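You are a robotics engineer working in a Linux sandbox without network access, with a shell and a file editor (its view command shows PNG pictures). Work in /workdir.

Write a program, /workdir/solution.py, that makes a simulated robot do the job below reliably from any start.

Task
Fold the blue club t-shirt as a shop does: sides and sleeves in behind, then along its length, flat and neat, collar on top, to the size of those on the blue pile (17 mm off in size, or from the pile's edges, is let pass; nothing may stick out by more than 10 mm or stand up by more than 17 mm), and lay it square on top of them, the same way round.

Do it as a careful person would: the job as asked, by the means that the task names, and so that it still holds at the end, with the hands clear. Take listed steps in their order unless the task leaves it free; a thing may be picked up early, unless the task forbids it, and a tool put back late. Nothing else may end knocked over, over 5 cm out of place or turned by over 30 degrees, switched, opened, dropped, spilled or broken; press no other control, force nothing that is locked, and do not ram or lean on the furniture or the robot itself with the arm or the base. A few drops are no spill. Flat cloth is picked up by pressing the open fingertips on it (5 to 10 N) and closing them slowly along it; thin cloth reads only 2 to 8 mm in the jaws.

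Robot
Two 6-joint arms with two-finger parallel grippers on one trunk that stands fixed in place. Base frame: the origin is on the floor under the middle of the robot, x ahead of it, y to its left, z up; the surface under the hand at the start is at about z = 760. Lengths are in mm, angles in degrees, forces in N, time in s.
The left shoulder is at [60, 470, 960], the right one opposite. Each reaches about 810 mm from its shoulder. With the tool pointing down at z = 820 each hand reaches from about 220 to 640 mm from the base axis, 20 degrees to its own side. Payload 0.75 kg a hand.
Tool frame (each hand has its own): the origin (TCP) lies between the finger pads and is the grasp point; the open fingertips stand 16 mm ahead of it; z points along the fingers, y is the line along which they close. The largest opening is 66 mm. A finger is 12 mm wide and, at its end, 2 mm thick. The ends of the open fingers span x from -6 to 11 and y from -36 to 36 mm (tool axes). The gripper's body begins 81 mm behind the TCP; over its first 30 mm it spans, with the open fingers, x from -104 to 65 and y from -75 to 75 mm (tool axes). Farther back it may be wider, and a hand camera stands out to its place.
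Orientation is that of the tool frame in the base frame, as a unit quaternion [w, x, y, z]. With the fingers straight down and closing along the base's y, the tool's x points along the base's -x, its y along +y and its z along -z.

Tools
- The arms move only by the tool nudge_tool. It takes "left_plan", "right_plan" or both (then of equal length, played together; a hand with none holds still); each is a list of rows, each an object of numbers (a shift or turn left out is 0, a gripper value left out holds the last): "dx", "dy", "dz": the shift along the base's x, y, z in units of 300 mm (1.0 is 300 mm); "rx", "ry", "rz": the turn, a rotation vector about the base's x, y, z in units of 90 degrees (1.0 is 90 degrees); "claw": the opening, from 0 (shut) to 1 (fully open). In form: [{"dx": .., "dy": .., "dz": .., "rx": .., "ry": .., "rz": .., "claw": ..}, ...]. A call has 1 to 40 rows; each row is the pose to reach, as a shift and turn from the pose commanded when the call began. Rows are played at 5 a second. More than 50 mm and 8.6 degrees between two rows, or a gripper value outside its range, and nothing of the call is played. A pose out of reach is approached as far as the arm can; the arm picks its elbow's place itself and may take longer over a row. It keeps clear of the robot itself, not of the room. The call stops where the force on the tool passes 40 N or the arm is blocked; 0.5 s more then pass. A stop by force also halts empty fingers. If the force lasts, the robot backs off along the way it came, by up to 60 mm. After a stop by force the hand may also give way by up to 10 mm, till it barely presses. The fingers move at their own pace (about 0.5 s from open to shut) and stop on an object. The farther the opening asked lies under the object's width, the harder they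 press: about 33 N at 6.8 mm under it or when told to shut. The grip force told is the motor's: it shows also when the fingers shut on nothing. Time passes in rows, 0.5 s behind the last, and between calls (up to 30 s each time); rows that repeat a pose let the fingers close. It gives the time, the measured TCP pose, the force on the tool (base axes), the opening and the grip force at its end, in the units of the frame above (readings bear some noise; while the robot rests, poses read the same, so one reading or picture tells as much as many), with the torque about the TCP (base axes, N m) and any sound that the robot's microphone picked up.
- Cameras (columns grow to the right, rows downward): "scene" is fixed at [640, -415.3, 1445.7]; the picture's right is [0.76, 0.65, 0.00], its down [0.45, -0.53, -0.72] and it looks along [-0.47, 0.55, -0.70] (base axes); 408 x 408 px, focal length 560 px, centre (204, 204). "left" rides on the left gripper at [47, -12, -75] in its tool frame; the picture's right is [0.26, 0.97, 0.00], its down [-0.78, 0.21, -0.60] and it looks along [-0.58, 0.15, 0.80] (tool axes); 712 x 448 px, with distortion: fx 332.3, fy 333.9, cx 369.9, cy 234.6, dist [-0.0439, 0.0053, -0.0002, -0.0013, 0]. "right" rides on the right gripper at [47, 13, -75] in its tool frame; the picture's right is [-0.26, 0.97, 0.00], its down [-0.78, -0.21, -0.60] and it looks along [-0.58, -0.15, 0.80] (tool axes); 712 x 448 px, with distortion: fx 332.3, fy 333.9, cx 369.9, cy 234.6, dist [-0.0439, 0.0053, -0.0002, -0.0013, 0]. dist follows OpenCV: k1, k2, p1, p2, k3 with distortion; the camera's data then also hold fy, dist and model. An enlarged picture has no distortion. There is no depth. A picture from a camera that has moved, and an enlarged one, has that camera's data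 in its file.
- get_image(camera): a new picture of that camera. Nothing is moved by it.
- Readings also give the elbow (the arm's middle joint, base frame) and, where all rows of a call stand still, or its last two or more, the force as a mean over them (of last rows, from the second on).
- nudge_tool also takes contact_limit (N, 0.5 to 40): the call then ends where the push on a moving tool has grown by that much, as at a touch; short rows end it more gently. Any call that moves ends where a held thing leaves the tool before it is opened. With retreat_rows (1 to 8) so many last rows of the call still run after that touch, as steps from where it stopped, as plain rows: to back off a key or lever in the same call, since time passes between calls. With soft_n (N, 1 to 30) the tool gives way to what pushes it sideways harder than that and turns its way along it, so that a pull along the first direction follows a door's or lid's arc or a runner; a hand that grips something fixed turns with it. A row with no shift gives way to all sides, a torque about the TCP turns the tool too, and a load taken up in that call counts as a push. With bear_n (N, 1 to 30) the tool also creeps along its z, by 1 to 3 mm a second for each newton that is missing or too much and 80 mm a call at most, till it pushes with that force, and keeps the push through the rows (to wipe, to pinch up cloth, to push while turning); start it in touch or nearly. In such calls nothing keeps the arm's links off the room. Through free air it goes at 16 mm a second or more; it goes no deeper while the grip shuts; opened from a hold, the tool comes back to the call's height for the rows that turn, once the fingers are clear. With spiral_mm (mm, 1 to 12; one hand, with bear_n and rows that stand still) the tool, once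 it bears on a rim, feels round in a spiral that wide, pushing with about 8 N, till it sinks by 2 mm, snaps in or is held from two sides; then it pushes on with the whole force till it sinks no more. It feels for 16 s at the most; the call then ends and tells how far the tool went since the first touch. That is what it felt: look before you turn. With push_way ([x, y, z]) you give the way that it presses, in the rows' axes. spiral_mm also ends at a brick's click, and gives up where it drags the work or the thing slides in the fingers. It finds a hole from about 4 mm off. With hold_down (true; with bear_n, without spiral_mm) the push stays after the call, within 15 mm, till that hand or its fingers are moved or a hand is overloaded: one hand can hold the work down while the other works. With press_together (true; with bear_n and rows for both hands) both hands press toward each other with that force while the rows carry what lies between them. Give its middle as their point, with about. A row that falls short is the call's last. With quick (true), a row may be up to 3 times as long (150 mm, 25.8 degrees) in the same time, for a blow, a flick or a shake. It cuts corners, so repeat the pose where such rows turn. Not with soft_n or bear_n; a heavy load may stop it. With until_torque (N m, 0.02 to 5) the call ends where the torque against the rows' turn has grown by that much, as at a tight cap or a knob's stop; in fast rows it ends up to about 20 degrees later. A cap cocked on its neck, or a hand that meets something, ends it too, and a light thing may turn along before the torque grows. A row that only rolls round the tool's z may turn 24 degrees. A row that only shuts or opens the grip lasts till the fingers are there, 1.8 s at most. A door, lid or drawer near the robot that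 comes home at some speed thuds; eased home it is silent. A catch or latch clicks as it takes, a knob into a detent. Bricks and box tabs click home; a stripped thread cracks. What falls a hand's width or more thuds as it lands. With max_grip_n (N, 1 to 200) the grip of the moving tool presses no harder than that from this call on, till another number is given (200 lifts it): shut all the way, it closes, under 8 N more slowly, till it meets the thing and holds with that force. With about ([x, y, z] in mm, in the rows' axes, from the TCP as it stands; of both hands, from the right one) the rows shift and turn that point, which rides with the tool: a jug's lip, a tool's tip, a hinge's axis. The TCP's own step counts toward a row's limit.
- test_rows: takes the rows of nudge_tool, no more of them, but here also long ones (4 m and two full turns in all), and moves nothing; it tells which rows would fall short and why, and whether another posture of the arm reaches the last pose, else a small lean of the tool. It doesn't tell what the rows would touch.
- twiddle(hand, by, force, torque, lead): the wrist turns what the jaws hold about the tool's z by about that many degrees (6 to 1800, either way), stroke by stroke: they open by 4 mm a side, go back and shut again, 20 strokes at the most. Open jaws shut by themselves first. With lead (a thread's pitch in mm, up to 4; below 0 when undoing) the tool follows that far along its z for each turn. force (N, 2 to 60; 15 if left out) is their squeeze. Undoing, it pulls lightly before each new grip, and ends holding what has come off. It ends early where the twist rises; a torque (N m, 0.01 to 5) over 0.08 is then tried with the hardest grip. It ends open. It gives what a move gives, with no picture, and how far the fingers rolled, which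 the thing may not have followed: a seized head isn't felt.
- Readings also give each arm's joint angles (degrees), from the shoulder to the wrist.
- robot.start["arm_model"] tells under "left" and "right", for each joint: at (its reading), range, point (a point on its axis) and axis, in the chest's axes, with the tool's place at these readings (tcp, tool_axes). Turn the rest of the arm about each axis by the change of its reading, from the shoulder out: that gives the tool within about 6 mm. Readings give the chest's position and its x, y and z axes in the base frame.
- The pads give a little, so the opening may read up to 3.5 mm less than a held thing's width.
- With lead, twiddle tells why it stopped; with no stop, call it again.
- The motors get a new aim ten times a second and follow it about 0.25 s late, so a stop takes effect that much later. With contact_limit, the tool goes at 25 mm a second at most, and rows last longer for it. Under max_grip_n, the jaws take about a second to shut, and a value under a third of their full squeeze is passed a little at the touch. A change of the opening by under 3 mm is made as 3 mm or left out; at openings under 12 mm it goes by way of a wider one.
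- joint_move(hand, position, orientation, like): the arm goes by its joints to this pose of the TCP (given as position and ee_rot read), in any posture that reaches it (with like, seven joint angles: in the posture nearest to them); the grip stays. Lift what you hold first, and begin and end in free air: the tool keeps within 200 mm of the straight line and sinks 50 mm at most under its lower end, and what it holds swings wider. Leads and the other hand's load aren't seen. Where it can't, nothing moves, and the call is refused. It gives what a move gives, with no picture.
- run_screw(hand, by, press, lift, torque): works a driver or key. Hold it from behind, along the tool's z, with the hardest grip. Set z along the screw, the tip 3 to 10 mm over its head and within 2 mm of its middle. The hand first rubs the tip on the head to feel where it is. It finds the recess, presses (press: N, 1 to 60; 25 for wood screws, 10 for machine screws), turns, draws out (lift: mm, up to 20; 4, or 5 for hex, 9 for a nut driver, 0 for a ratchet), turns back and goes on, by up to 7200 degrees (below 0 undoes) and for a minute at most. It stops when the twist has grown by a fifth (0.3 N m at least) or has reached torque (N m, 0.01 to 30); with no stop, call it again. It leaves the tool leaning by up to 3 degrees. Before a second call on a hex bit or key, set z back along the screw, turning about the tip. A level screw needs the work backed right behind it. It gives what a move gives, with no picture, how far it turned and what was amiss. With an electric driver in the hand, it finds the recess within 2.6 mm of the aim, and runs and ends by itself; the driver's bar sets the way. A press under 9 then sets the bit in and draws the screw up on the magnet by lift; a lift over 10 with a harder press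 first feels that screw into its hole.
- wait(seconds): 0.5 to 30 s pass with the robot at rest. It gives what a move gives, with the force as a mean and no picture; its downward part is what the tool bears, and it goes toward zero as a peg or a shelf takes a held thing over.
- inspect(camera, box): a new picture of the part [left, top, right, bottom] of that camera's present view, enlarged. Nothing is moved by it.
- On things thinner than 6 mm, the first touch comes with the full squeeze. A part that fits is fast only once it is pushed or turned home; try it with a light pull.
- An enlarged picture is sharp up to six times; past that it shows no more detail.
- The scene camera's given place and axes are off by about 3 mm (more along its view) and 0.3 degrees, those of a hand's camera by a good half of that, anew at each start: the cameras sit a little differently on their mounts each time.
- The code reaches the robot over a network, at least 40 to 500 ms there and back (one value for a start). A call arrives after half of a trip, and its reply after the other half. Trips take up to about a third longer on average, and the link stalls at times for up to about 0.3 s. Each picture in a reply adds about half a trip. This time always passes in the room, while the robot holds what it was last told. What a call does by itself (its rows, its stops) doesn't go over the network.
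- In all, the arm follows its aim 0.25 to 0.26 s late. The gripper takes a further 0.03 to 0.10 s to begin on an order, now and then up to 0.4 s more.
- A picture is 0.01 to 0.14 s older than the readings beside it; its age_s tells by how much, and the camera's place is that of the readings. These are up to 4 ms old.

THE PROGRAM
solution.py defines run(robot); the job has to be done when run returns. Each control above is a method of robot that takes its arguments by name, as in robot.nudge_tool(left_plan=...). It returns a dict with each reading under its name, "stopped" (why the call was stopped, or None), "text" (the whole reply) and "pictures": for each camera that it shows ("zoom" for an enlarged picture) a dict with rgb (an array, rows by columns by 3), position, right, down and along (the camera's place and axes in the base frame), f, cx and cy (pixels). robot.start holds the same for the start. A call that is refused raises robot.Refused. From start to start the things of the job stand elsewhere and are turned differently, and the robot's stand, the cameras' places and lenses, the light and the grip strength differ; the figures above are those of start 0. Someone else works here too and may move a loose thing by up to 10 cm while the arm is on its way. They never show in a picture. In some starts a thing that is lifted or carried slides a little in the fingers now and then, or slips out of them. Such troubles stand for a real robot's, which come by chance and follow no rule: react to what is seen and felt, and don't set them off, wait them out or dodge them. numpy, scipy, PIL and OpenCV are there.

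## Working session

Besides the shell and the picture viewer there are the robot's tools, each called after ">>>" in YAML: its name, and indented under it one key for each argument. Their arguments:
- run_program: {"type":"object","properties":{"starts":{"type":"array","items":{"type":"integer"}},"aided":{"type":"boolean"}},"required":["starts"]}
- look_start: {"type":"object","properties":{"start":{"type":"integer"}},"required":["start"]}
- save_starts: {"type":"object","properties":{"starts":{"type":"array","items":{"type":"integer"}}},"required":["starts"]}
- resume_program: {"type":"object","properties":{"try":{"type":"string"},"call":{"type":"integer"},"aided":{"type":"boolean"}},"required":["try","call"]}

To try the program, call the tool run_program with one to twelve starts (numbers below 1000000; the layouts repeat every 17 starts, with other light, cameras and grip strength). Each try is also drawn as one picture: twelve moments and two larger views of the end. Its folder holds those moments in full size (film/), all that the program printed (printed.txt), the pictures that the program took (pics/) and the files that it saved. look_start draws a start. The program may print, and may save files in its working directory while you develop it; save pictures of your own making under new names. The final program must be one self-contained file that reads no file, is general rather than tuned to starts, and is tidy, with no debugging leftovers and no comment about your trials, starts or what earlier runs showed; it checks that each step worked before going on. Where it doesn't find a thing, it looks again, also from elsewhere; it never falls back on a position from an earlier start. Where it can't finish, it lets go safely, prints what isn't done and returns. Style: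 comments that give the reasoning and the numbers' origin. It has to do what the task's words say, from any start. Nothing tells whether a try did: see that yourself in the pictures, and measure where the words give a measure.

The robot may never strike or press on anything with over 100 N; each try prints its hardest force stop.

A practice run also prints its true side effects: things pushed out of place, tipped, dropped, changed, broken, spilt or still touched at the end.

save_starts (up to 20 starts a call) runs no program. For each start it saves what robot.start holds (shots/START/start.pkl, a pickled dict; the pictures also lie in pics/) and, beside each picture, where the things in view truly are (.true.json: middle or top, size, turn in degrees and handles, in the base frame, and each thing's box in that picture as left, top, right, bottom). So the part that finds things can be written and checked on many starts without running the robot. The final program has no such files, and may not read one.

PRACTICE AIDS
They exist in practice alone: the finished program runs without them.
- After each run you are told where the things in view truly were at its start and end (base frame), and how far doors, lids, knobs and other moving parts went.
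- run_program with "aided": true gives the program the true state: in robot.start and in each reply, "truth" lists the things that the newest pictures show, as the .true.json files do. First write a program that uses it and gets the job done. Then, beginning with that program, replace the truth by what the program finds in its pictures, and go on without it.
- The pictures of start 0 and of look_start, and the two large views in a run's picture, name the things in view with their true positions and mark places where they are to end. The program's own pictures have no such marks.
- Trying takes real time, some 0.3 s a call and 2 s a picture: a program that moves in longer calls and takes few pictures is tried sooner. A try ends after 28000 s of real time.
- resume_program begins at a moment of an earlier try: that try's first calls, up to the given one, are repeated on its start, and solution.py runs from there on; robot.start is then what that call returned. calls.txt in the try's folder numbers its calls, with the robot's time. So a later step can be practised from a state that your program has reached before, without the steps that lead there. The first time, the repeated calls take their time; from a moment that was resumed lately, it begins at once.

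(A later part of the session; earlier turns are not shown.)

```bash
cd /workdir && cat src/c_arm.py src/e_cloth.py
```

```text
# ---------------------------------------------------------------- arms

TIP = np.array([2.5, 0.0, 16.0])   # middle of the fingertips in the tool frame
JAWS = 66.0
# From the fingertips, in tool axes: the gripper's cross-shaped body; with it the open fingers and the wrist.
BODY = np.array([(x, side * y, z) for x, y in ((-106, 40), (-25, 75), (25, 75), (63, 40))
                 for side in (1, -1) for z in (-97.0, -135.0)])
HAND = np.vstack([BODY, [(x, y, 0) for x in (-9, 9) for y in (-36, 36)],
                  [(*heading(angle) * 52, -250) for angle in range(0, 360, 45)]])
WAYS = np.array([unit(np.r_[heading(angle), slope]) for angle in range(0, 360, 10) for slope in (-1, -0.4, 0, 0.4, 1)])
APART = 14.0      # the least gap between the hands; each may be some millimetres from where it is thought to be
MOST_TURN = 138.0   # of a hand from the way that its arm points; the wrist ends at 175, and leaning uses up some
# Friction holds the three big joints still while their aim is within this much of them.
PLAY = np.radians([0.27, 0.62, 0.55])
UPPER_ARM_KINK = 11.3   # the line shoulder-elbow leans this much more than the shoulder joint reads


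def tool_axes(facing, lean=0.0):
    """Fingers level on the table; the tool leans by `lean` degrees, its tips toward `facing`.

    The hand camera looks toward `facing` too, and the fingers close across it.
    """
    angles = np.stack(np.broadcast_arrays(facing, np.negative(lean)), -1)
    return Rotation.from_euler("ZY", angles, degrees=True).as_matrix() * (-1, 1, -1)


def tipped(axes, way, degrees):
    """Tool axes leaned so much, with the tips toward `way`."""
    turns = np.multiply.outer(np.radians(degrees), np.r_[-across(heading(way)), 0])
    return Rotation.from_rotvec(turns).as_matrix() @ axes


def gaps(left_tip, left_axes, right_tip, right_axes):
    """The gap between the hands for each pair from two stacks of tool axes, by the plane that parts them best."""
    left, right = (WAYS @ (tip[:, None] + axes @ HAND.T) for tip, axes in ((left_tip, left_axes), (right_tip, right_axes)))
    return (right.min(2) - left.max(2)[:, None]).max(2)


class Pose:
    """Where the fingertips truly are to be, with the tool's axes and the opening in mm."""

    def __init__(self, tip, axes, opening=None):
        self.tip, self.axes, self.opening = np.array(tip, float), axes, opening

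    def shifted(self, by, opening=None):
        return Pose(self.tip + by, self.axes, opening)

    def facing(self):
        """The way that the hand faces, in degrees, with its lean taken out."""
        return bearing(-self.axes[:2, 0] - across(self.axes[:2, 1]))

    def steps_to(self, other, step, turn):
        angle = np.degrees(norm(rotvec(other.axes @ self.axes.T)))
        return int(np.ceil(max(1, norm(other.tip - self.tip) / step, angle / turn)))

    def toward(self, other, share):
        turn = rot(rotvec(other.axes @ self.axes.T) * share)
        opening = other.opening
        if opening is not None and self.opening is not None:
            opening = self.opening + (opening - self.opening) * share
        return Pose(self.tip + (other.tip - self.tip) * share, turn @ self.axes, opening)


class Arm:
    """One arm's geometry, and the gap between its readings and the truth."""

    def __init__(self, name, start):
        self.name = name
        model = start["arm_model"][name]
        points = np.array(model["point"]) + start["chest position"]
        self.shoulder = points[1]
        self.upper, self.fore = norm(points[3] - points[1]), norm(points[5] - points[3])
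        self.hand = norm(np.array(model["tcp"]) + start["chest position"] - points[5])
        self.most_shoulder, self.most_bend = model["range"][1][1], model["range"][5][1]
        self.sightings = []
        self.moves = 0
        self.unsure = False                    # of the aim, after a move that has fallen short
        self.pile = None                       # the frame of the one thing that stands in the way
        self.read(start)
        self.aim = Pose(self.tcp, self.axes)   # the robot's aim, as a reading
        self.strain = np.zeros(3)              # where in its play each big joint rests
        self.offset = np.zeros(6)              # the usual gap from reading to aim, play apart
        self.rest = np.zeros(6)                # that gap after the last move

    def read(self, reply):
        w, x, y, z = reply[self.name + "_ee_rot"]
        self.tcp = np.array(reply[self.name + "_position"], float)
        self.axes = Rotation.from_quat([x, y, z, w]).as_matrix()
        self.opening = reply[self.name + "_grip_width"]
        self.joints = reply[self.name + "_joint angles"]

    def jacobian(self, tcp, axes):
        """How the tool moves and turns with each of the six joints, elbow up."""
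        wrist = tcp - axes[:, 2] * self.hand
        out = unit(wrist - self.shoulder)
        span = min(norm(wrist - self.shoulder), self.upper + self.fore - 0.1)
        pitch = unit([-out[1], out[0], 0.0])
        along = (self.upper ** 2 - self.fore ** 2 + span ** 2) / (2 * span)
        elbow = self.shoulder + out * along + np.cross(out, pitch) * np.sqrt(self.upper ** 2 - along ** 2)
        forearm = unit(wrist - elbow)
        bend = np.cross(forearm, axes[:, 2])
        bend = unit(bend * np.sign(bend @ pitch + 0.3 * norm(bend)) + 0.05 * pitch)
        points = np.array([self.shoulder, self.shoulder, elbow, wrist, wrist, wrist])
        directions = np.array([UP, pitch, pitch, forearm, bend, axes[:, 2]])
        return np.vstack([np.cross(directions, tcp - points).T, directions.T])

    def aims_for(self, readings, offset):
        """Aims that bring the tool to these readings: each joint is led on by its play."""
        aims, last = [], self.tcp - self.axes[:, 2] * self.hand
        for pose in readings:
            jacobian = self.jacobian(pose.tip, pose.axes)[:, :3]
            wrist = pose.tip - pose.axes[:, 2] * self.hand
            levers = jacobian[:3] + np.cross(jacobian[3:].T, wrist - pose.tip).T
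            turns = np.linalg.solve(levers.T @ levers + 10.0 ** 2 * np.eye(3), levers.T @ (wrist - last))
            moving = np.abs(turns) * np.linalg.norm(levers, axis=0) > 0.7
            self.strain = np.where(moving, PLAY * np.sign(turns), self.strain)
            lead = jacobian @ self.strain + offset
            aims.append(Pose(pose.tip + lead[:3], rot(lead[3:]) @ pose.axes, pose.opening))
            last = wrist
        return aims

    def likely_aim(self, stopped):
        """The robot's aim after a move that has ended early; a stop puts it back at the tool."""
        lead = (self.jacobian(self.tcp, self.axes)[:, :3] @ self.strain + self.offset) * (not stopped)
        return Pose(self.tcp + lead[:3], rot(lead[3:]) @ self.axes)

    def arrived(self, aim, offset, trust):
        """Learn from where a move has ended."""
        self.moves += 1
        self.aim = aim
        jacobian = self.jacobian(self.tcp, self.axes)
        gap = np.r_[aim.tip - self.tcp, rotvec(aim.axes @ self.axes.T)]
        self.offset = self.offset + trust * (gap - jacobian[:, :3] @ self.strain - self.offset)
        self.strain = np.clip(np.linalg.lstsq(jacobian, gap - offset, rcond=None)[0][:3], -PLAY, PLAY)
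        self.rest = gap - jacobian[:, :3] @ self.strain

    def carried(self, pose, shift):
        """The pose shifted a little by the big joints alone, so that the wrist's play stays out of it."""
        jacobian = self.jacobian(self.tcp, self.axes)[:, :3]
        levers = jacobian[:3] + np.cross(jacobian[3:].T, self.axes @ TIP).T
        turns = np.linalg.solve(levers.T @ levers + 30.0 ** 2 * np.eye(3), levers.T @ shift)
        return Pose(pose.tip + levers @ turns, rot(jacobian[3:] @ turns) @ pose.axes)

    def note(self, view):
        """Learn from a located picture how far the tool is from its reading."""
        turn = view.axes @ view.told_axes.T
        shift = view.place + turn @ (self.tcp - view.told_place) - self.tcp
        scale = np.array([2.0] * 3 + [0.012] * 3)   # how well a picture tells it (mm, radians)
        rows = self.jacobian(self.tcp, self.axes) / scale[:, None]
        self.sightings.append((self.tcp, self.moves, rows.T @ rows, rows.T @ (np.r_[shift, rotvec(turn)] / scale)))

    def error(self, tcp, axes):
        """Shift and turn from reading to truth, as joint offsets fitted to near and recent sightings."""
        if not self.sightings:
            return np.zeros(6)
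        places, moves, normals, sides = map(np.array, zip(*self.sightings[-40:]))
        weights = (0.5 + np.linalg.norm(places - tcp, axis=1) / 100 + 0.3 * np.minimum(self.moves - moves, 3)) ** -2
        offsets = np.linalg.solve(np.eye(6) / 0.04 ** 2 + np.tensordot(weights, normals, 1), weights @ sides)
        return self.jacobian(tcp, axes) @ offsets

    def truth_of(self, tcp, axes, opening=None):
        error = self.error(tcp, axes)
        axes = rot(error[3:]) @ axes
        return Pose(tcp + error[:3] + axes @ TIP, axes, opening)

    def reading_for(self, pose):
        """The reading at which the tool truly has this pose."""
        tcp = pose.tip - pose.axes @ TIP
        error = self.error(tcp, pose.axes)
        error = self.error(tcp - error[:3], rot(-error[3:]) @ pose.axes)
        return tcp - error[:3], rot(-error[3:]) @ pose.axes

    def spare(self, tip, axes):
        """Degrees (or mm of clearance) left to the nearest limit, for a stack of tool axes."""
        error = self.error(tip - axes[0] @ TIP, axes[0])
        told_tcp, told_axes = tip - error[:3] - axes @ TIP, rot(-error[3:]) @ axes   # the robot's limits go by its readings
        pointing = told_axes[:, :, 2]
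        wrist = told_tcp - pointing * self.hand - self.shoulder
        span, radius = np.linalg.norm(wrist, axis=1), np.linalg.norm(wrist[:, :2], axis=1)
        cosine = (self.upper ** 2 - self.fore ** 2 + span ** 2) / (2 * span * self.upper)
        upper = np.arctan2(radius, wrist[:, 2]) - np.arccos(np.minimum(cosine, 1))
        elbow = self.upper * np.c_[wrist[:, :2] * (np.sin(upper) / radius)[:, None], np.cos(upper)]
        forearm = (wrist - elbow) / self.fore
        pitch = np.c_[-wrist[:, 1], wrist[:, 0], 0 * radius] / radius[:, None]
        ahead, aside, under = (np.sum(pointing * axis, 1) for axis in (forearm, pitch, np.cross(pitch, forearm)))
        bend, roll = np.degrees([np.arctan2(np.hypot(aside, under), ahead), np.arctan2(np.abs(aside), under)])
        hinge, fingers = np.cross(forearm, pointing), told_axes[:, :, 1]
        twist = np.degrees(np.arctan2(np.sum(fingers * np.cross(hinge, pointing), 1), np.sum(fingers * hinge, 1)))
        body = tip + np.swapaxes(axes @ BODY.T, 1, 2)
        if self.pile is not None:
            over = np.abs(self.pile.local(body)) < (PILE_LENGTH / 2 + 25, PILE_WIDTH / 2 + 25)
            body[..., 2] -= PILE_TOP * over.all(2)
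        clearance = body[..., 2].min(1) - TABLE_Z
        # The arms stand on a bench: the back of the gripper must stay ahead of x = 185 or over z = 868, as test_rows tells.
        back = told_tcp[:, None] + np.swapaxes(told_axes @ (BODY[1::2] + TIP).T, 1, 2)
        bench = np.maximum(back[..., 0] - 185, back[..., 2] - 868).min(1)
        # Kept in hand: 14 mm of stretch, 1.5 degrees at the shoulder, 6 at the wrist and 8 mm under the
        # gripper's body. Near the straight wrist, or bent upward from it, the forearm would roll over.
        return np.min([(self.upper + self.fore - 14 - span) / 5, self.most_bend - 9 - bend, 169 - np.abs(twist), clearance - 8,
                       self.most_shoulder - 1.5 - np.degrees(upper) + UPPER_ARM_KINK, bend - 20, 95 - roll, bench / 3], 0)

    def leaned(self, pose):
        """The pose, leaned in the arm's plane no more than the arm needs to reach it, and what is then spare."""
        axes = tipped(pose.axes, bearing(pose.tip - self.shoulder), sorted(range(-60, 110), key=abs))
        spare = self.spare(pose.tip, axes)
        best = np.argmax(np.minimum(spare, 0))
        return Pose(pose.tip, axes[best], pose.opening), spare[best]

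    def within_reach(self, pose):
        """The pose with the lean that it needs; if no lean will do, it is drawn in toward the shoulder."""
        inward = np.r_[unit((self.shoulder - pose.tip)[:2]), 0.0]
        for short in range(0, 300, 3):
            near, spare = self.leaned(pose.shifted(inward * short, pose.opening))
            if spare >= 0:
                break
        return near

    def upright(self, tip, opening=None, turn=0.0):
        """Fingers down at `tip`, turned so much from the way that the arm points."""
        return Pose(tip, tool_axes(bearing(tip - self.shoulder) + turn), opening)

    def gaze(self, point, turn, lean, distance):
        """A pose from which the left camera sees `point` between the open fingers, with about this turn, lean and distance."""
        changes = np.mgrid[-45:46:15, -16:41:4, -120:1:30].reshape(3, -1).T
        for turned, leaned, far in changes[np.argsort(np.linalg.norm(changes * (0.4, 1, 0.15), axis=1))] + (turn, lean, distance):
            axes = tool_axes(bearing(point - self.shoulder) + turned, leaned)
            tip = point - axes @ (np.array([44.5, -12, -91]) + far * np.array([-0.44, 0.08, 0.894]))
            if abs(turned) <= MOST_TURN and self.spare(tip, axes[None])[0] >= 0:
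                return Pose(tip, axes, JAWS)
        raise Trouble("the left camera can't be brought over that place")

    def halfway(self, first, second):
        """The pose between two others. The wrist can't roll round by the back, so it takes the long way."""
        middle = first.toward(second, 0.5)
        turns = [wrap(pose.facing() - bearing(pose.tip - self.shoulder)) for pose in (first, second)]
        return self.upright(middle.tip, middle.opening, np.mean(turns)) if np.ptp(turns) > 130 else middle

    def stances(self, tip, ridge, turns):
        """The best ways to stand at `tip` with both fingertips level, for a ridge of cloth that runs along
        `ridge`, the hand's turn being between the two `turns`: their faults, and their tool axes."""
        straight = bearing(tip - self.shoulder)
        turn, lean = np.mgrid[0:360:5, -52:53:4].reshape(2, -1)
        turn = wrap(turn + ridge - straight)
        axes = tool_axes(straight + turn, lean)
        fault = (wrap(2 * (straight + turn - ridge)) / 2) ** 2 + 0.1 * lean ** 2 + 0.005 * turn ** 2
        fault[(self.spare(tip, axes) < 0.5) | (turn < turns[0]) | (turn > turns[1])] = np.inf
        best = np.argsort(fault)[:150]
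        return fault[best], axes[best]


class Trouble(Exception):
    """A step has not worked; what lies on the table has to be looked at afresh."""


class Rig:
    """Both arms and their cameras."""

    def __init__(self, robot):
        self.robot = robot
        self.arms = {hand: Arm(hand, robot.start) for hand in HANDS}
        self.map = None
        self.clock = 0.0

    def pose(self, hand):
        """Where the hand truly is."""
< truncated lines 267-342 >
...    if not linked or norm(short) < 1:
                break
            poses = {hand: pose.shifted(short, pose.opening) for hand, pose in poses.items()}
        if len(near) == 2:   # where the hands come close, the left one leans out of the way
            left, right = near["left"], near["right"]
            axes = tipped(left.axes, bearing(right.tip - left.tip), np.arange(0, 60, 2.0))
            room = np.minimum(gaps(left.tip, axes, right.tip, right.axes[None])[:, 0], APART)
            room[1:] += 5 * np.minimum(self.arms["left"].spare(left.tip, axes)[1:], 0)
            near["left"] = Pose(left.tip, axes[np.argmax(room)], left.opening)
            if room.max() < APART - 6: print('DBG close', room.max(), left.tip, right.tip)  #D
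        return near

    def stances(self, grips):
        """Level poses for one hand or both, clear of each other; `grips` holds what Arm.stances takes."""
        faults, axes = zip(*(self.arms[hand].stances(*grip) for hand, grip in grips.items()))
        tips, fault = [grip[0] for grip in grips.values()], faults[0]
        if len(grips) == 2:
            fault = np.where(gaps(tips[0], axes[0], tips[1], axes[1]) < APART, np.inf, np.add.outer(*faults))
        if np.isinf(fault.min()):
            return None
        best = np.unravel_index(np.argmin(fault), fault.shape)
        return {hand: Pose(tip, stack[i]) for hand, tip, stack, i in zip(grips, tips, axes, best)}

    def go(self, *waypoints, step=42.0, turn=7.5, stay=0, linked=False, fine=False):
        """Lead the hands through waypoints (each a pose for every hand), leaning them as reach demands."""
        last, rows = {hand: self.pose(hand) for hand in waypoints[0]}, []
        for poses in waypoints:
            poses = self.reachable(poses, linked)
            middle = {hand: self.arms[hand].halfway(last[hand], poses[hand]) for hand in poses}
            count = max(middle[hand].steps_to(poses[hand], step / 2, turn / 2) for hand in poses)
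            for share in np.linspace(0, 2, count + 1)[1:]:
                ends = (last, middle, share) if share < 1 else (middle, poses, share - 1)
                rows.append(self.reachable({h: ends[0][h].toward(ends[1][h], ends[2]) for h in poses}, linked))
            last = poses
        self.play({hand: [row[hand] for row in rows + rows[-1:] * stay] for hand in last}, fine)

    def settle(self, tips, tolerance=2.0, tries=2):
        """Friction leaves the fingertips some millimetres off: move on by what is missing."""
        for _ in range(tries):
            plans = {}
            for hand, tip in tips.items():
                now = self.pose(hand)
                if norm(tip - now.tip) > tolerance:
                    plans[hand] = [self.arms[hand].carried(now, (tip - now.tip) * share) for share in (0.6, 1.0)]
            if not plans:
                break
            self.play(plans, fine=True)

    def grip(self, openings, **options):
        """Move the fingers alone."""
        self.send([{hand: self.arms[hand].aim.shifted(0, opening) for hand, opening in openings.items()}], **options)

    def view(self, hand, picture):
        """A hand camera's picture, with its pose as far as the arm's errors are known."""
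        arm = self.arms[hand]
        view = View(picture, hand, arm.opening)
        error = arm.error(arm.tcp, arm.axes)
        turn = rot(error[3:])
        view.place = arm.tcp + error[:3] + turn @ (view.told_place - arm.tcp)
        view.axes = turn @ view.told_axes
        return view

    def look(self, hand):
        view = self.view(hand, self.robot.get_image(camera=hand)["pictures"][hand])
        if self.map is not None and self.map.locate(view):
            self.arms[hand].note(view)
        return view



# ---------------------------------------------------------------- handling cloth

# Hand poses (x, y, height, facing, lean) whose pictures together show the whole work place,
# and those that show the pile's side of the table.
OVER_SHIRT = {"left": (325, 195, 420, -60, 0), "right": (350, -445, 435, 105, -12)}
OVER_PILE = {"left": (290, 400, 420, -15, -4), "right": (374, -300, 400, 10, -8)}
LEAST_AREA = 18000.0   # mm2; even folded, the shirt covers more than twice that


def outlook(places, ahead=0.0):
    return {hand: Pose(at((x + ahead, y), height), tool_axes(facing, lean), JAWS)
            for hand, (x, y, height, facing, lean) in places.items()}


def both(opening):
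    return dict.fromkeys(HANDS, opening)


class Bench:
    """The table with the pile on it, and the plain moves of work with cloth."""

    def __init__(self, robot):
        self.rig = Rig(robot)
        self.edge = self.pile = self.sight = None
        self.loaded = False   # whether the shirt has been let go on the pile

    def look_round(self):
        """Map the table, and find its edge, the pile and the shirt."""
        rig, pictures = self.rig, self.rig.robot.start["pictures"]
        views = [View(pictures["scene"], "scene")] + [rig.view(hand, pictures[hand]) for hand in HANDS]
        for places in (OVER_PILE, OVER_SHIRT):
            rig.go(outlook(places))
            views += [rig.look(hand) for hand in HANDS]
        rig.map = TableMap(views)
        for hand, view in zip(HANDS, views[-2:]):
            rig.arms[hand].note(view)
        self.edge = table_edge(views)
        self.set_pile(find_pile(views[-4:]))
        if self.pile is None:
            self.see_pile()
        self.survey()

    def set_pile(self, frame):
        self.pile = frame
        for arm in self.rig.arms.values():
            arm.pile = frame

    def look(self, hands):
        """Pictures from these hands; what they show of the cover for the first time extends the map."""
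        views = [self.rig.look(hand) for hand in hands]
        for view in views:
            if view.located:
                self.rig.map.add(view, only_new=True)
        return views

    def see_pile(self):
        """Find the pile afresh from above: where it was last seen, or before the left arm; then to either side."""
        last, left = self.pile, self.rig.arms["left"]
        middle = np.array([self.edge + 230, 300.0]) if last is None else last.origin
        for aside in (0, 110, -110):
            views = []
            for turn in (40, -40):
                self.rig.go({"left": left.gaze(at(middle + (0, aside), PILE_TOP), turn, -15, 420)})
                views += self.look(["left"])
            dump_views('pile%d' % _LOG['calls'], views, pile=last and (last.origin, last.angle))  #D
            frame = find_loaded_pile(views, last) if self.loaded else find_pile(views)
            print('DBG pile', frame and pose_of(frame), pile_truth())  #D
            if frame is not None and (last is None or abs(wrap(frame.angle - last.angle)) < 45):
                return self.set_pile(frame)
        raise Trouble("the pile is not in view")

    def survey(self, height=6.0):
        """Look from above at the shirt, whose widest part is so high; if little of it shows, from elsewhere too."""
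        views = []
        for poses in (outlook(OVER_SHIRT, 0.9 * max(0.0, self.edge - 240)), outlook(OVER_PILE)):
            self.rig.go(poses)
            views += self.look(HANDS)
            self.sight = Sight(views, self.pile, height)
            if self.sight.area > LEAST_AREA:
                break

    def stances(self, grips, spin=0.0, most=MOST_TURN, height=0.0):
        """Poses for pinches (for each hand a spot, and the way that the ridge is to run) after which the
        wrists can still turn by `spin`; None if they are out of reach."""
        if any(spot is None for spot, _ in grips.values()):
            return None
        turns = (-MOST_TURN - min(spin, 0), most - max(spin, 0))
        return self.rig.stances({hand: (at(spot, height), ridge, turns) for hand, (spot, ridge) in grips.items()})

    def take(self, choose, openings, least=0.3, height=1.5):
        """Pinch the cloth at the poses that `choose` picks from the sight; a miss is followed by a fresh look."""
        for miss in range(3):
            poses = choose()
            if poses is None:
                raise Trouble("the cloth is out of reach")
            if self.pinch(poses, openings, height - 2 * miss):
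                if all(least < self.rig.arms[hand].opening < 22 for hand in poses):
                    return
                self.let_go(openings)
            self.survey(self.sight.height)
        raise Trouble("the fingers got no hold of the cloth")

    def pinch(self, poses, openings, height):
        """Shut the fingers on the table at these poses, unless a look from close by shows the shirt moved."""
        rig = self.rig
        rig.go({**outlook(OVER_PILE), **{hand: pose.shifted(UP * 75, JAWS) for hand, pose in poses.items()}})
        if not all([self.sight.agrees(rig.look(hand), self.pile, pose.tip) for hand, pose in poses.items()]):
            print('DBG moved')  #D
            return False
        rig.go({hand: pose.shifted(UP * (height + 26), openings[hand]) for hand, pose in poses.items()})
        for above in (20.0, 0.0):
            rig.settle({hand: pose.tip + UP * (height + above) for hand, pose in poses.items()}, tries=1)
        rig.grip(dict.fromkeys(poses, 0.0))
        print('DBG pinch', {h: (rig.pose(h).tip - p.tip, rig.arms[h].opening, round(p.facing()), round(np.degrees(np.arccos(min(1, -p.axes[2, 2]))))) for h, p in poses.items()})  #D
        return True

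    def check_hold(self, hands):
        for hand in hands:
            if self.rig.arms[hand].opening < 0.2:   # empty jaws read 0, two layers of cloth about 2
                raise Trouble("the cloth has slipped from the %s hand" % hand)

    def let_go(self, openings):
        self.rig.grip(openings)
        self.rig.go({hand: self.rig.pose(hand).shifted(UP * 90) for hand in openings})

    def park(self):
        """Take the hands up and clear of the work."""
        try:
            self.rig.go(outlook(OVER_PILE))
        except Trouble:
            for hand, pose in outlook(OVER_PILE).items():
                self.rig.swing(hand, pose)

    def put_down(self):
        """After a mishap: let go. If the shirt hangs, one hand first lowers it onto the free part of the table."""
        rig = self.rig
        hanging = [hand for hand in HANDS if 0.2 <= rig.arms[hand].opening < 22 and rig.pose(hand).tip[2] > TABLE_Z + 100]
        carrier = hanging[-1] if hanging else None
        with suppress(Trouble):
            self.let_go({hand: 40.0 for hand in HANDS if hand != carrier})
            if carrier:
                rig.go({**outlook(OVER_PILE), carrier: rig.pose(carrier)})
                spot = (self.edge + 150, -100.0 if carrier == "left" else -220.0)
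                rig.go(*({carrier: rig.arms[carrier].upright(at(spot, height))} for height in (380, 35)))
        if carrier:
            with suppress(Trouble):
                self.let_go({carrier: 40.0})

    def lay_line(self, leftward=False):
        """Hang the shirt from the right hand and lay it in a line across the table: its farthest corner comes to lie free."""
        rig, ends = self.rig, np.array([(self.edge + 150, 15.0), (self.edge + 170, -505.0)])
        start, end = ends[::-1] if leftward else ends
        lifted = rig.pose("right").shifted(UP * 100)
        rig.go({"right": lifted}, {"right": Pose(at(start, 540), tool_axes(5))}, stay=3)
        self.check_hold(["right"])
        rig.go(*({"right": Pose(tip, tool_axes(5))} for tip in (at(start, 510), at(end + unit(start - end) * 60, 30), at(end, 18))))
        self.let_go({"right": 30.0})
        self.survey()


class Hold:
    """The shirt in both hands. Moves are given in a frame that goes with the shirt, and the wrists turn with it.

    A place is (frame, d, n, height); each of the last three is one number, or one for each hand.
    """

    def __init__(self, bench, frame):
        self.bench, self.rig, self.angle = bench, bench.rig, frame.angle
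        poses = [self.rig.pose(hand) for hand in HANDS]
        self.d, self.n = frame.local([pose.tip for pose in poses]).T
        self.axes = poses[0].axes, tool_axes(poses[1].facing())   # the right hand leans only as its reach demands
        straights = [bearing(pose.tip - self.rig.arms[hand].shoulder) for hand, pose in zip(HANDS, poses)]
        self.facings = [straight + wrap(pose.facing() - straight) for straight, pose in zip(straights, poses)]

    def grips(self, frame, *place):
        """For each hand: the hand's name, its arm, where its fingertips are, and its turn."""
        for hand, facing, d, n, height in zip(HANDS, self.facings, *(np.broadcast_to(value, 2) for value in place)):
            arm, tip = self.rig.arms[hand], at(frame((d, n)), height)
            turn = facing + wrap(frame.angle - self.angle) - bearing(tip - arm.shoulder)
            yield hand, arm, tip, np.clip(turn, -MOST_TURN, MOST_TURN)

    def poses(self, *place):
        return {hand: arm.upright(tip, None, turn) for hand, arm, tip, turn in self.grips(*place)}

    def cupped(self, frame, d, n, height, share=0.0, tilt=0.0):
        """Poses in which the hands lean as they did at the pinch, and by `tilt` backward; by `share` of it
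        they cup what hangs from them."""
        slack, yaw, roll = np.array([20, 15, 25]) * share
        poses = {}
        grips = self.grips(frame, d, n + (slack / 2, -slack / 2), height)
        for (hand, arm, tip, _), facing, axes, side in zip(grips, self.facings, self.axes, (1, -1)):
            turned = wrap(frame.angle - self.angle) + side * yaw
            pose = Pose(tip, tipped(tipped(rot(UP * np.radians(turned)) @ axes, frame.angle + 90 * side, roll), frame.angle + 180, tilt))
            # The right wrist comes near its end over the pile; there it lags behind the shirt's turn.
            lag = max(0.0, bearing(tip - arm.shoulder) - MOST_TURN - 6 - (facing + turned + wrap(pose.facing() - facing - turned)))
            poses[hand] = Pose(tip, pose.axes @ rot(UP * -np.radians(lag)))
        return poses

    def move(self, *places, **options):
        self.rig.go(*(self.poses(*place) for place in places), linked=True, **options)
        self.bench.check_hold(HANDS)

    def lower(self, *places, step=18.0):
        """The same, slowly, and ending just at the last place with the fingertips level if they can be."""
        last = self.rig.stances({hand: (tip, bearing(tip - arm.shoulder) + turn, np.clip((turn - 30, turn + 30), -MOST_TURN, MOST_TURN))
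                                 for hand, arm, tip, turn in self.grips(*places[-1])}) or self.poses(*places[-1])
        self.rig.go(*(self.poses(*place) for place in places[:-1]), last, linked=True, step=step)
        self.rig.settle({hand: pose.tip for hand, pose in last.items()}, 2.5, 1)
        print('DBG lowered', {h: (self.rig.pose(h).tip - p.tip, self.rig.arms[h].opening, round(p.facing()), round(np.degrees(np.arccos(min(1, -p.axes[2, 2]))))) for h, p in last.items()})  #D
        self.bench.check_hold(HANDS)
```

```bash
cd /workdir && head -c 29000 src/f_fold.py
```

```text
# ---------------------------------------------------------------- spreading and folding

HALF_WIDTH = 92.0
PACKET_LENGTH = 222.0
HEM_PINCH, SHOULDER = np.array([12.0, 149.0]), np.array([361.0, 158.0])
DOWN_SLEEVE = unit(SLEEVE_TIP - SHIRT[4])
SHOULDER_BITE = 60.0
HEM_GAP = 21.0
LAST_ROUND = 3000.0


class Folder(Bench):
    """Spreads the shirt and folds it on the table."""

    spreads = 0   # how often it has been spread from a heap

    def late(self):
        return self.rig.clock > LAST_ROUND

    def left_bound(self):
        """The y up to which the shirt and the left hand may go without touching the pile."""
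        return min(self.pile(PILE_OUTLINE)[:, 1].min() - 55, 60.0)

    def line_out(self, pick, leftward=False):
        """Lay the shirt in a line, from the first tip that `pick` names and the right hand reaches."""
        def choose():
            return first(self.stances({"right": (spot, bearing(out))}) for spot, out in pick())

        self.take(choose, {"right": 42.0})
        self.lay_line(leftward)
        snapshot(self, 'line', state=False)  #D

    def line_ends(self):
        return self.stances({hand: (spot, bearing(out)) for hand, (spot, out) in zip(HANDS, self.sight.ends())})

    def diagonal(self):
        """A shirt that was laid by both sleeves has its hem flat and far: the poses that take the hem's
        left corner, or the side as near to it as the arm reaches, and the right sleeve. Else None."""
        lie = Lie(self.sight, cut(SHIRT, (200, 0), (1, 0)))
        print('DBG T', round(lie.misfit, 1), round(lie.frame.angle))  #D
        if lie.misfit > 4.5 or abs(wrap(lie.frame.angle - 180)) > 30:
            return None
        tip, out = self.sight.tip(heading(-110))
        spots = (lie.frame((d, -HEM_PINCH[1] + 4)) for d in np.arange(HEM_PINCH[0], 150, 8))
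        return first(self.stances({"left": (spot, -40), "right": (tip, bearing(out))}, 40) for spot in spots)

    def open_out(self, choose):
        """Take the shirt by two far tips and lay it toward the robot: a sleeve comes to lie flat on the far side."""
        self.take(choose, both(36.0))
        left, right = (self.rig.pose(hand).tip[:2] for hand in HANDS)
        lying, laid = Frame(left, bearing(right - left)), Frame((max(self.edge + 20, 270.0), self.left_bound()), -90)
        hold = Hold(self, lying)
        d = hold.d
        hold.move((lying, d, 0, 70), (laid, d, 365, 370), stay=3)
        hold.move((laid, d, 365, 345), (laid, d, 30, 32), (laid, d, 0, 20), step=30)
        self.let_go(both(30.0))
        self.survey()
        snapshot(self, 'open')  #D

    def hem_spots(self, frame, radius, inset=0.0):
        """Where to pinch the hem's far corner, then spots farther in for an arm that falls short;
        none if the corner isn't within `radius` of its place."""
        corner = np.array([0, SHIRT_SIDE])
        found = self.sight.corner(frame(corner), unit((-1, 1)) @ frame.axes, radius)
        return [] if found is None else [found + (HEM_PINCH - corner + (inset, -by)) @ frame.axes for by in (0, 10, 20, 30)]

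    def far_side(self):
        """The lie of a far side that is flat, with its hem on the left, and the poses that take it; else None."""
        lie, side = flat_side(self.sight) or (None, 0)
        if lie is None:   # the sleeve may be rumpled, and yet the body lie flat and square
            lie = Lie(self.sight, between(200, -60))
            print('DBG second', round(lie.misfit, 1), lie.front, round(lie.frame.angle))  #D
            side = int(lie.misfit < 6.2 and abs(wrap(lie.frame.angle + 90)) < 25)
        if side == 1 and abs(wrap(lie.frame.angle + 90)) < 75:
            frame = lie.frame
            shoulder = frame(SHOULDER + DOWN_SLEEVE * SHOULDER_BITE / 2), frame.angle + bearing(DOWN_SLEEVE) - 90
            poses = first(self.stances({"left": (spot, frame.angle), "right": shoulder}, wrap(-90 - frame.angle))
                          for spot in self.hem_spots(frame, 120))
            return poses and (lie, poses)
        return None

    def turn_over(self):
        """Hang the shirt by the hem's corner and the shoulder of its far side and lay it toward the robot.

        If it comes to lie on its face, that side is folded over at once, and True is returned.
        """
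        lies = []

        def choose():
            lie, poses = self.far_side() or (None, None)
            lies.append(lie)
            return poses

        openings = {"left": 34.0, "right": SHOULDER_BITE}
        self.take(choose, openings)
        lying, fold = lies[-1].frame, lies[-1].front
        laid = Frame((max(self.edge + 140, 400.0), min(self.left_bound(), 40.0)), -90)
        if fold:   # the left hand has to reach the hem's far corner next, and the two hands need room side by side at the hem
            laid = Frame((max(self.edge + 117, 415.0), np.interp(self.edge, (295, 340), (-28, 5))), -90)
        hold = Hold(self, lying)
        d = HEM_PINCH[0] + np.array([0, min(SHOULDER[0] - HEM_PINCH[0] + 3, np.ptp(hold.d) + 40)])
        print('DBG side hold', hold.d, hold.n, d)  #D
        middle = Frame((lying((0, SHIRT_SIDE)) + laid((0, 215))) / 2, -90 + wrap(lying.angle + 90) / 2)
        drop = np.array([0, 24])
        hold.move((lying, hold.d, hold.n - drop, 60), (middle, d, 0, 250 + drop), (laid, d, (215, 270), 405 + drop), stay=3)
        lay = (laid, d, (215, 270), 385 + drop), (laid, d, 185, 288 + drop), (laid, d, -70, 65 + drop)
        if fold:
            hold.move(*lay, (laid, d, (-122, -140), (40, 55)), step=25)
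            hold.lower(*((laid, d - (0, slack), n, height) for slack, n, height in
                         ((3, (-90, -88), (42, 62)), (7, (-60, -35), (32, 50)), (10, (-42, 0), (20, 34)), (10, (-36, -4), (10, 13)))))
            dbg_hang(self, 'over', at(laid((200, 0)), 30), 240)  #D
        else:
            hold.move(*lay, (laid, d, -135 - drop, 20), step=25)
        self.let_go(openings)
        self.survey()
        snapshot(self, 'turn')  #D
        return fold

    def near_fold(self, frame):
        """How far from the shirt's middle the near fold lies, at the hem and at the sleeve's tip, and how crooked it is."""
        ds = np.arange(20.0, 380, 10)
        widths = np.array([self.sight.reach(frame((d, -HALF_WIDTH)), -frame.axes[1], 45) + HALF_WIDTH for d in ds])
        line = np.polyfit(ds, widths, 1)
        return np.polyval(line, (HEM_PINCH[0], SLEEVE_TIP[0])), np.abs(widths - np.polyval(line, ds)).max()

    def half_folded(self):
        """The lie of the shirt on its face with a neat near fold; None if it lies otherwise."""
        lie = Lie(self.sight, between(200, -70))
        widths, crooked = self.near_fold(lie.frame)
        print('DBG half', round(lie.misfit, 1), lie.front, lie.frame.origin, round(lie.frame.angle), widths, round(crooked))  #D
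        neat = lie.misfit < 4.3 and np.abs(widths - (82, 88)).max() < 20 and crooked < 12
        return lie if neat and not lie.front else None

    def loose_tips(self):
        """The tip that stands off from the line last held, as hanging from that one unrolls the rest; then others."""
        sight = self.sight
        (left, _), (right, _) = sight.ends()
        way = across(unit(left - right))
        off = (sight.points - left) @ way
        return [sight.tip(way * np.sign(off.max() + off.min()))] + self.right_tips()

    def right_tips(self):
        return [self.sight.tip(heading(way), 18) for way in (-90, -135, 180)]

    def sleeve_tips(self):
        """The tip of a sleeve that lies flat, if there is one."""
        lie, side = flat_side(self.sight) or (None, 0)
        return [(lie.frame((SLEEVE_TIP - (3, 14)) * (1, side)), np.array([0, side]) @ lie.frame.axes)] if lie else []

    def take_off(self):
        """Lay the shirt from the pile on the table again, by what hangs down onto the table or else by its middle."""
        spots = iter(self.pile([(40, -40), (-30, -40), (0, 20)]))

        def choose():
            spot = next(spots)
            return self.stances({"right": (spot, bearing(spot - self.rig.arms["right"].shoulder[:2]))}, height=PILE_TOP)

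        if self.sight.area > LEAST_AREA / 2:
            self.line_out(self.right_tips)
        else:
            self.take(choose, {"right": 42.0}, height=4.0)
            self.lay_line()
        self.loaded, self.spreads = False, 0
        snapshot(self, 'off', state=False)  #D
        self.see_pile()
        self.survey()

    def open_up(self):
        """From any heap: lay it in a line, in another from that line's free end, and then flat by both ends."""
        if self.loaded or self.sight.area < LEAST_AREA:
            self.take_off()
        if self.sleeve_tips():
            self.line_out(lambda: self.sleeve_tips() + self.right_tips())
        elif self.spreads % 2:
            self.line_out(self.loose_tips, leftward=True)
        else:
            self.line_out(self.loose_tips if self.spreads else self.right_tips)
            self.line_out(lambda: self.sight.ends())
        self.spreads += 1
        self.open_out(self.line_ends)

    def fold_near(self):
        """Work the shirt on, by what lies flat of it, till it lies face down with its near side folded in."""
        for _ in range(7):
            if self.late():
                break
            if self.far_side():
                if self.turn_over() and self.half_folded():
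                    return
            elif self.diagonal():
                self.open_out(self.diagonal)
            else:
                self.open_up()
        raise Trouble("the shirt has not come to lie flat")

    def fold_far(self):
        """Roll the far side over, low, by the hem's corner and the sleeve's tip, till the strip is as wide as the pile."""
        frames = []

        def choose():
            lie = self.half_folded()
            if lie is None:
                raise Trouble("the near fold has come undone")
            frame = lie.frame
            frames.append(frame)
            tip = self.sight.corner(frame(SLEEVE_TIP), unit((0.2, 1)) @ frame.axes, 55)
            sleeve = None if tip is None else tip + (-5, -8) @ frame.axes, frame.angle
            return first(self.stances({"left": (spot, frame.angle), "right": sleeve}) for spot in self.hem_spots(frame, 32, 5))

        self.take(choose, both(32.0))
        frame = frames[-1]
        hold = Hold(self, frame)
        d, fold = hold.d + (-1, 4), np.clip((166, 177) - self.near_fold(frame)[0], (66, 70), (75, 105)) + (14, 19)
        print('DBG far', 'hold', hold.d, hold.n, 'fold', fold)  #D
        flap = hold.n - fold
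        hold.lower(*((frame, d, fold + flap * share, height) for share, height in
                     ((0.9, (20, 30)), (0.45, (36, 65)), (0, (42, 78)), (-0.55, (32, 58)), (-1, (10, 19)))))
        self.rig.grip({"left": 30.0, "right": 20.0})
        self.rig.go(*({hand: self.rig.pose(hand).shifted(np.r_[-frame.axes[1] * on, up]) for hand, (on, up) in zip(HANDS, ways)}
                      for ways in (((3, 14), (14, 4)), ((6, 40), (36, 6)), ((8, 95), (44, 90)))), step=14, fine=True)
        self.survey(8.0)
        snapshot(self, 'strip')  #D

    def sides(self, frame, ds):
        """The n of the folded shirt's two sides at each d: the right one, then the left one."""
        return np.array([[side * (self.sight.reach(frame((d, side * 85)), frame.axes[1] * side, 50) + 85) for side in (-1, 1)] for d in ds])

    def end(self, frame, d, way, ns):
        """The d of the folded shirt's end near `d` at each n; `way` is 1 toward the collar, else -1."""
        return np.array([d + way * self.sight.reach(frame((d, n)), frame.axes[0] * way, 55) for n in ns])

    def centred(self, frame, ds):
        """The frame moved onto the line midway between the sides."""
        slope, offset = np.polyfit(ds, self.sides(frame, ds).mean(1), 1)
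        return Frame(frame((0, offset)), frame.angle + np.degrees(slope))

    def strip(self):
        """The frame of the shirt with both sides folded in, from the middle of its hem; its collar is on the right."""
        frame = Lie(self.sight, between(86, -86), whole=True).frame
        frame = frame if abs(wrap(frame.angle + 90)) < 90 else Frame(frame((SHIRT_LENGTH - 10, 0)), frame.angle + 180)
        ds = np.arange(20, 381, 20)
        frame = self.centred(frame, ds)
        sides, ns = self.sides(frame, ds), np.arange(-60, 61, 10)
        print('DBG strip', frame.origin, round(frame.angle), 'widths', np.ptp(sides, axis=1)[::3], 'hem', self.end(frame, 0, -1, ns)[::3], 'collar', self.end(frame, 410, 1, np.arange(-75, 76, 15)))  #D
        if np.abs(sides).max() > 103 or np.abs(sides[ds > 200]).min() < 70 or np.ptp(sides[0]) < 135:
            raise Trouble("the sides are not folded in straight")
        return frame

    def fold_hem(self):
        """Lift the hem, draw the strip toward the middle of the table by it, and lay the hem on the shoulders."""
        frames = []

        def choose():
            frame = self.strip()
            frames.append(frame)
            ns = self.sides(frame, (15, 25, 35)).mean(0) + (14, -14)
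            return self.stances({hand: (frame((d + 12, n)), frame.angle + 90) for hand, d, n in zip(HANDS, self.end(frame, 0, -1, ns), ns)})

        self.take(choose, both(34.0), 1.2)
        lying, ns, ds = frames[-1], np.arange(-75.0, 76, 5), np.arange(320.0, 385, 4)
        ends = self.end(lying, 410, 1, ns)
        shoulders, top = np.vstack([np.c_[ends, ns]] + [np.c_[ds, side] for side in self.sides(lying, ds).T]), ends.mean()
        hold = Hold(self, lying)
        # The pinch that lies farther in has less cloth below it; both must pull alike, or the strip swerves.
        n, ahead = hold.n + (-2, 2), hold.d - hold.d.mean()
        # The packet is to lie as far to the right as the left hand can bring the hem.
        reach = lying([(top - HEM_GAP - by, n[0]) for by in range(300)]) - self.rig.arms["left"].shoulder[:2]
        drawn = np.argmax((np.linalg.norm(reach, axis=1) < 718) & (reach[:, 1] > -675))
        laid = Frame(lying((-drawn, 0)), lying.angle)
        print('DBG hem', 'hold', hold.d, hold.n, 'laid', laid.origin, laid.angle, 'top', top)  #D
        hold.move((lying, hold.d, n, 45), (lying, ahead - 25, n, 120), (laid, 92 + 0.7 * ahead, n, 190 - 0.7 * ahead), step=22, stay=1)
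        hold.move(*((laid, d, n, height - 0.7 * ahead) for d, height in ((125, 178), (200, 150), (280, 110))), step=22)
        views = self.look(HANDS)
        dump_views('hemmid', views, laid=(laid.origin, laid.angle), edge=self.edge, shoulders=shoulders)  #D
        laid, _ = follow(laid, shoulders, views, 5.0, np.mgrid[-45:46:1.5, -45:46:3].reshape(2, -1).T)
        land = top - HEM_GAP - ahead / 2
        hold.lower((laid, land - 25, n - 4, 60), (laid, land, n - 4, 22), step=22)
        self.let_go(both(34.0))
        self.survey(8.0)
        snapshot(self, 'packet')  #D

    def packet(self, slack=0.0):
        """The frame of the folded shirt, from the middle of its fold toward the collar, and its length."""
        box = mirrored([(0, 90), (PACKET_LENGTH - 10, 90)])
        frame = Lie(self.sight, box, whole=True).frame
        frame = Frame(frame(box.mean(0)), -90 + wrap(2 * (frame.angle + 90)) / 2)
        ds, ns = np.arange(-80, 71, 10), np.arange(-60, 61, 10)
        frame = self.centred(frame, ds)
        fold, collar, sides = self.end(frame, -110, -1, ns), self.end(frame, 110, 1, ns), self.sides(frame, ds)
        print('DBG packet', frame.origin, round(frame.angle), 'width', np.ptp(sides, axis=1)[::3], 'fold', fold[::3], 'collar', collar)  #D
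        length = collar.max() - fold.mean()
        if abs(length - 217) > 16 + slack or np.abs(sides).max() > 105 + slack:
            raise Trouble("the folded shirt is not of the pile's size")
        return Frame(frame((fold.mean(), 0)), frame.angle), length
```

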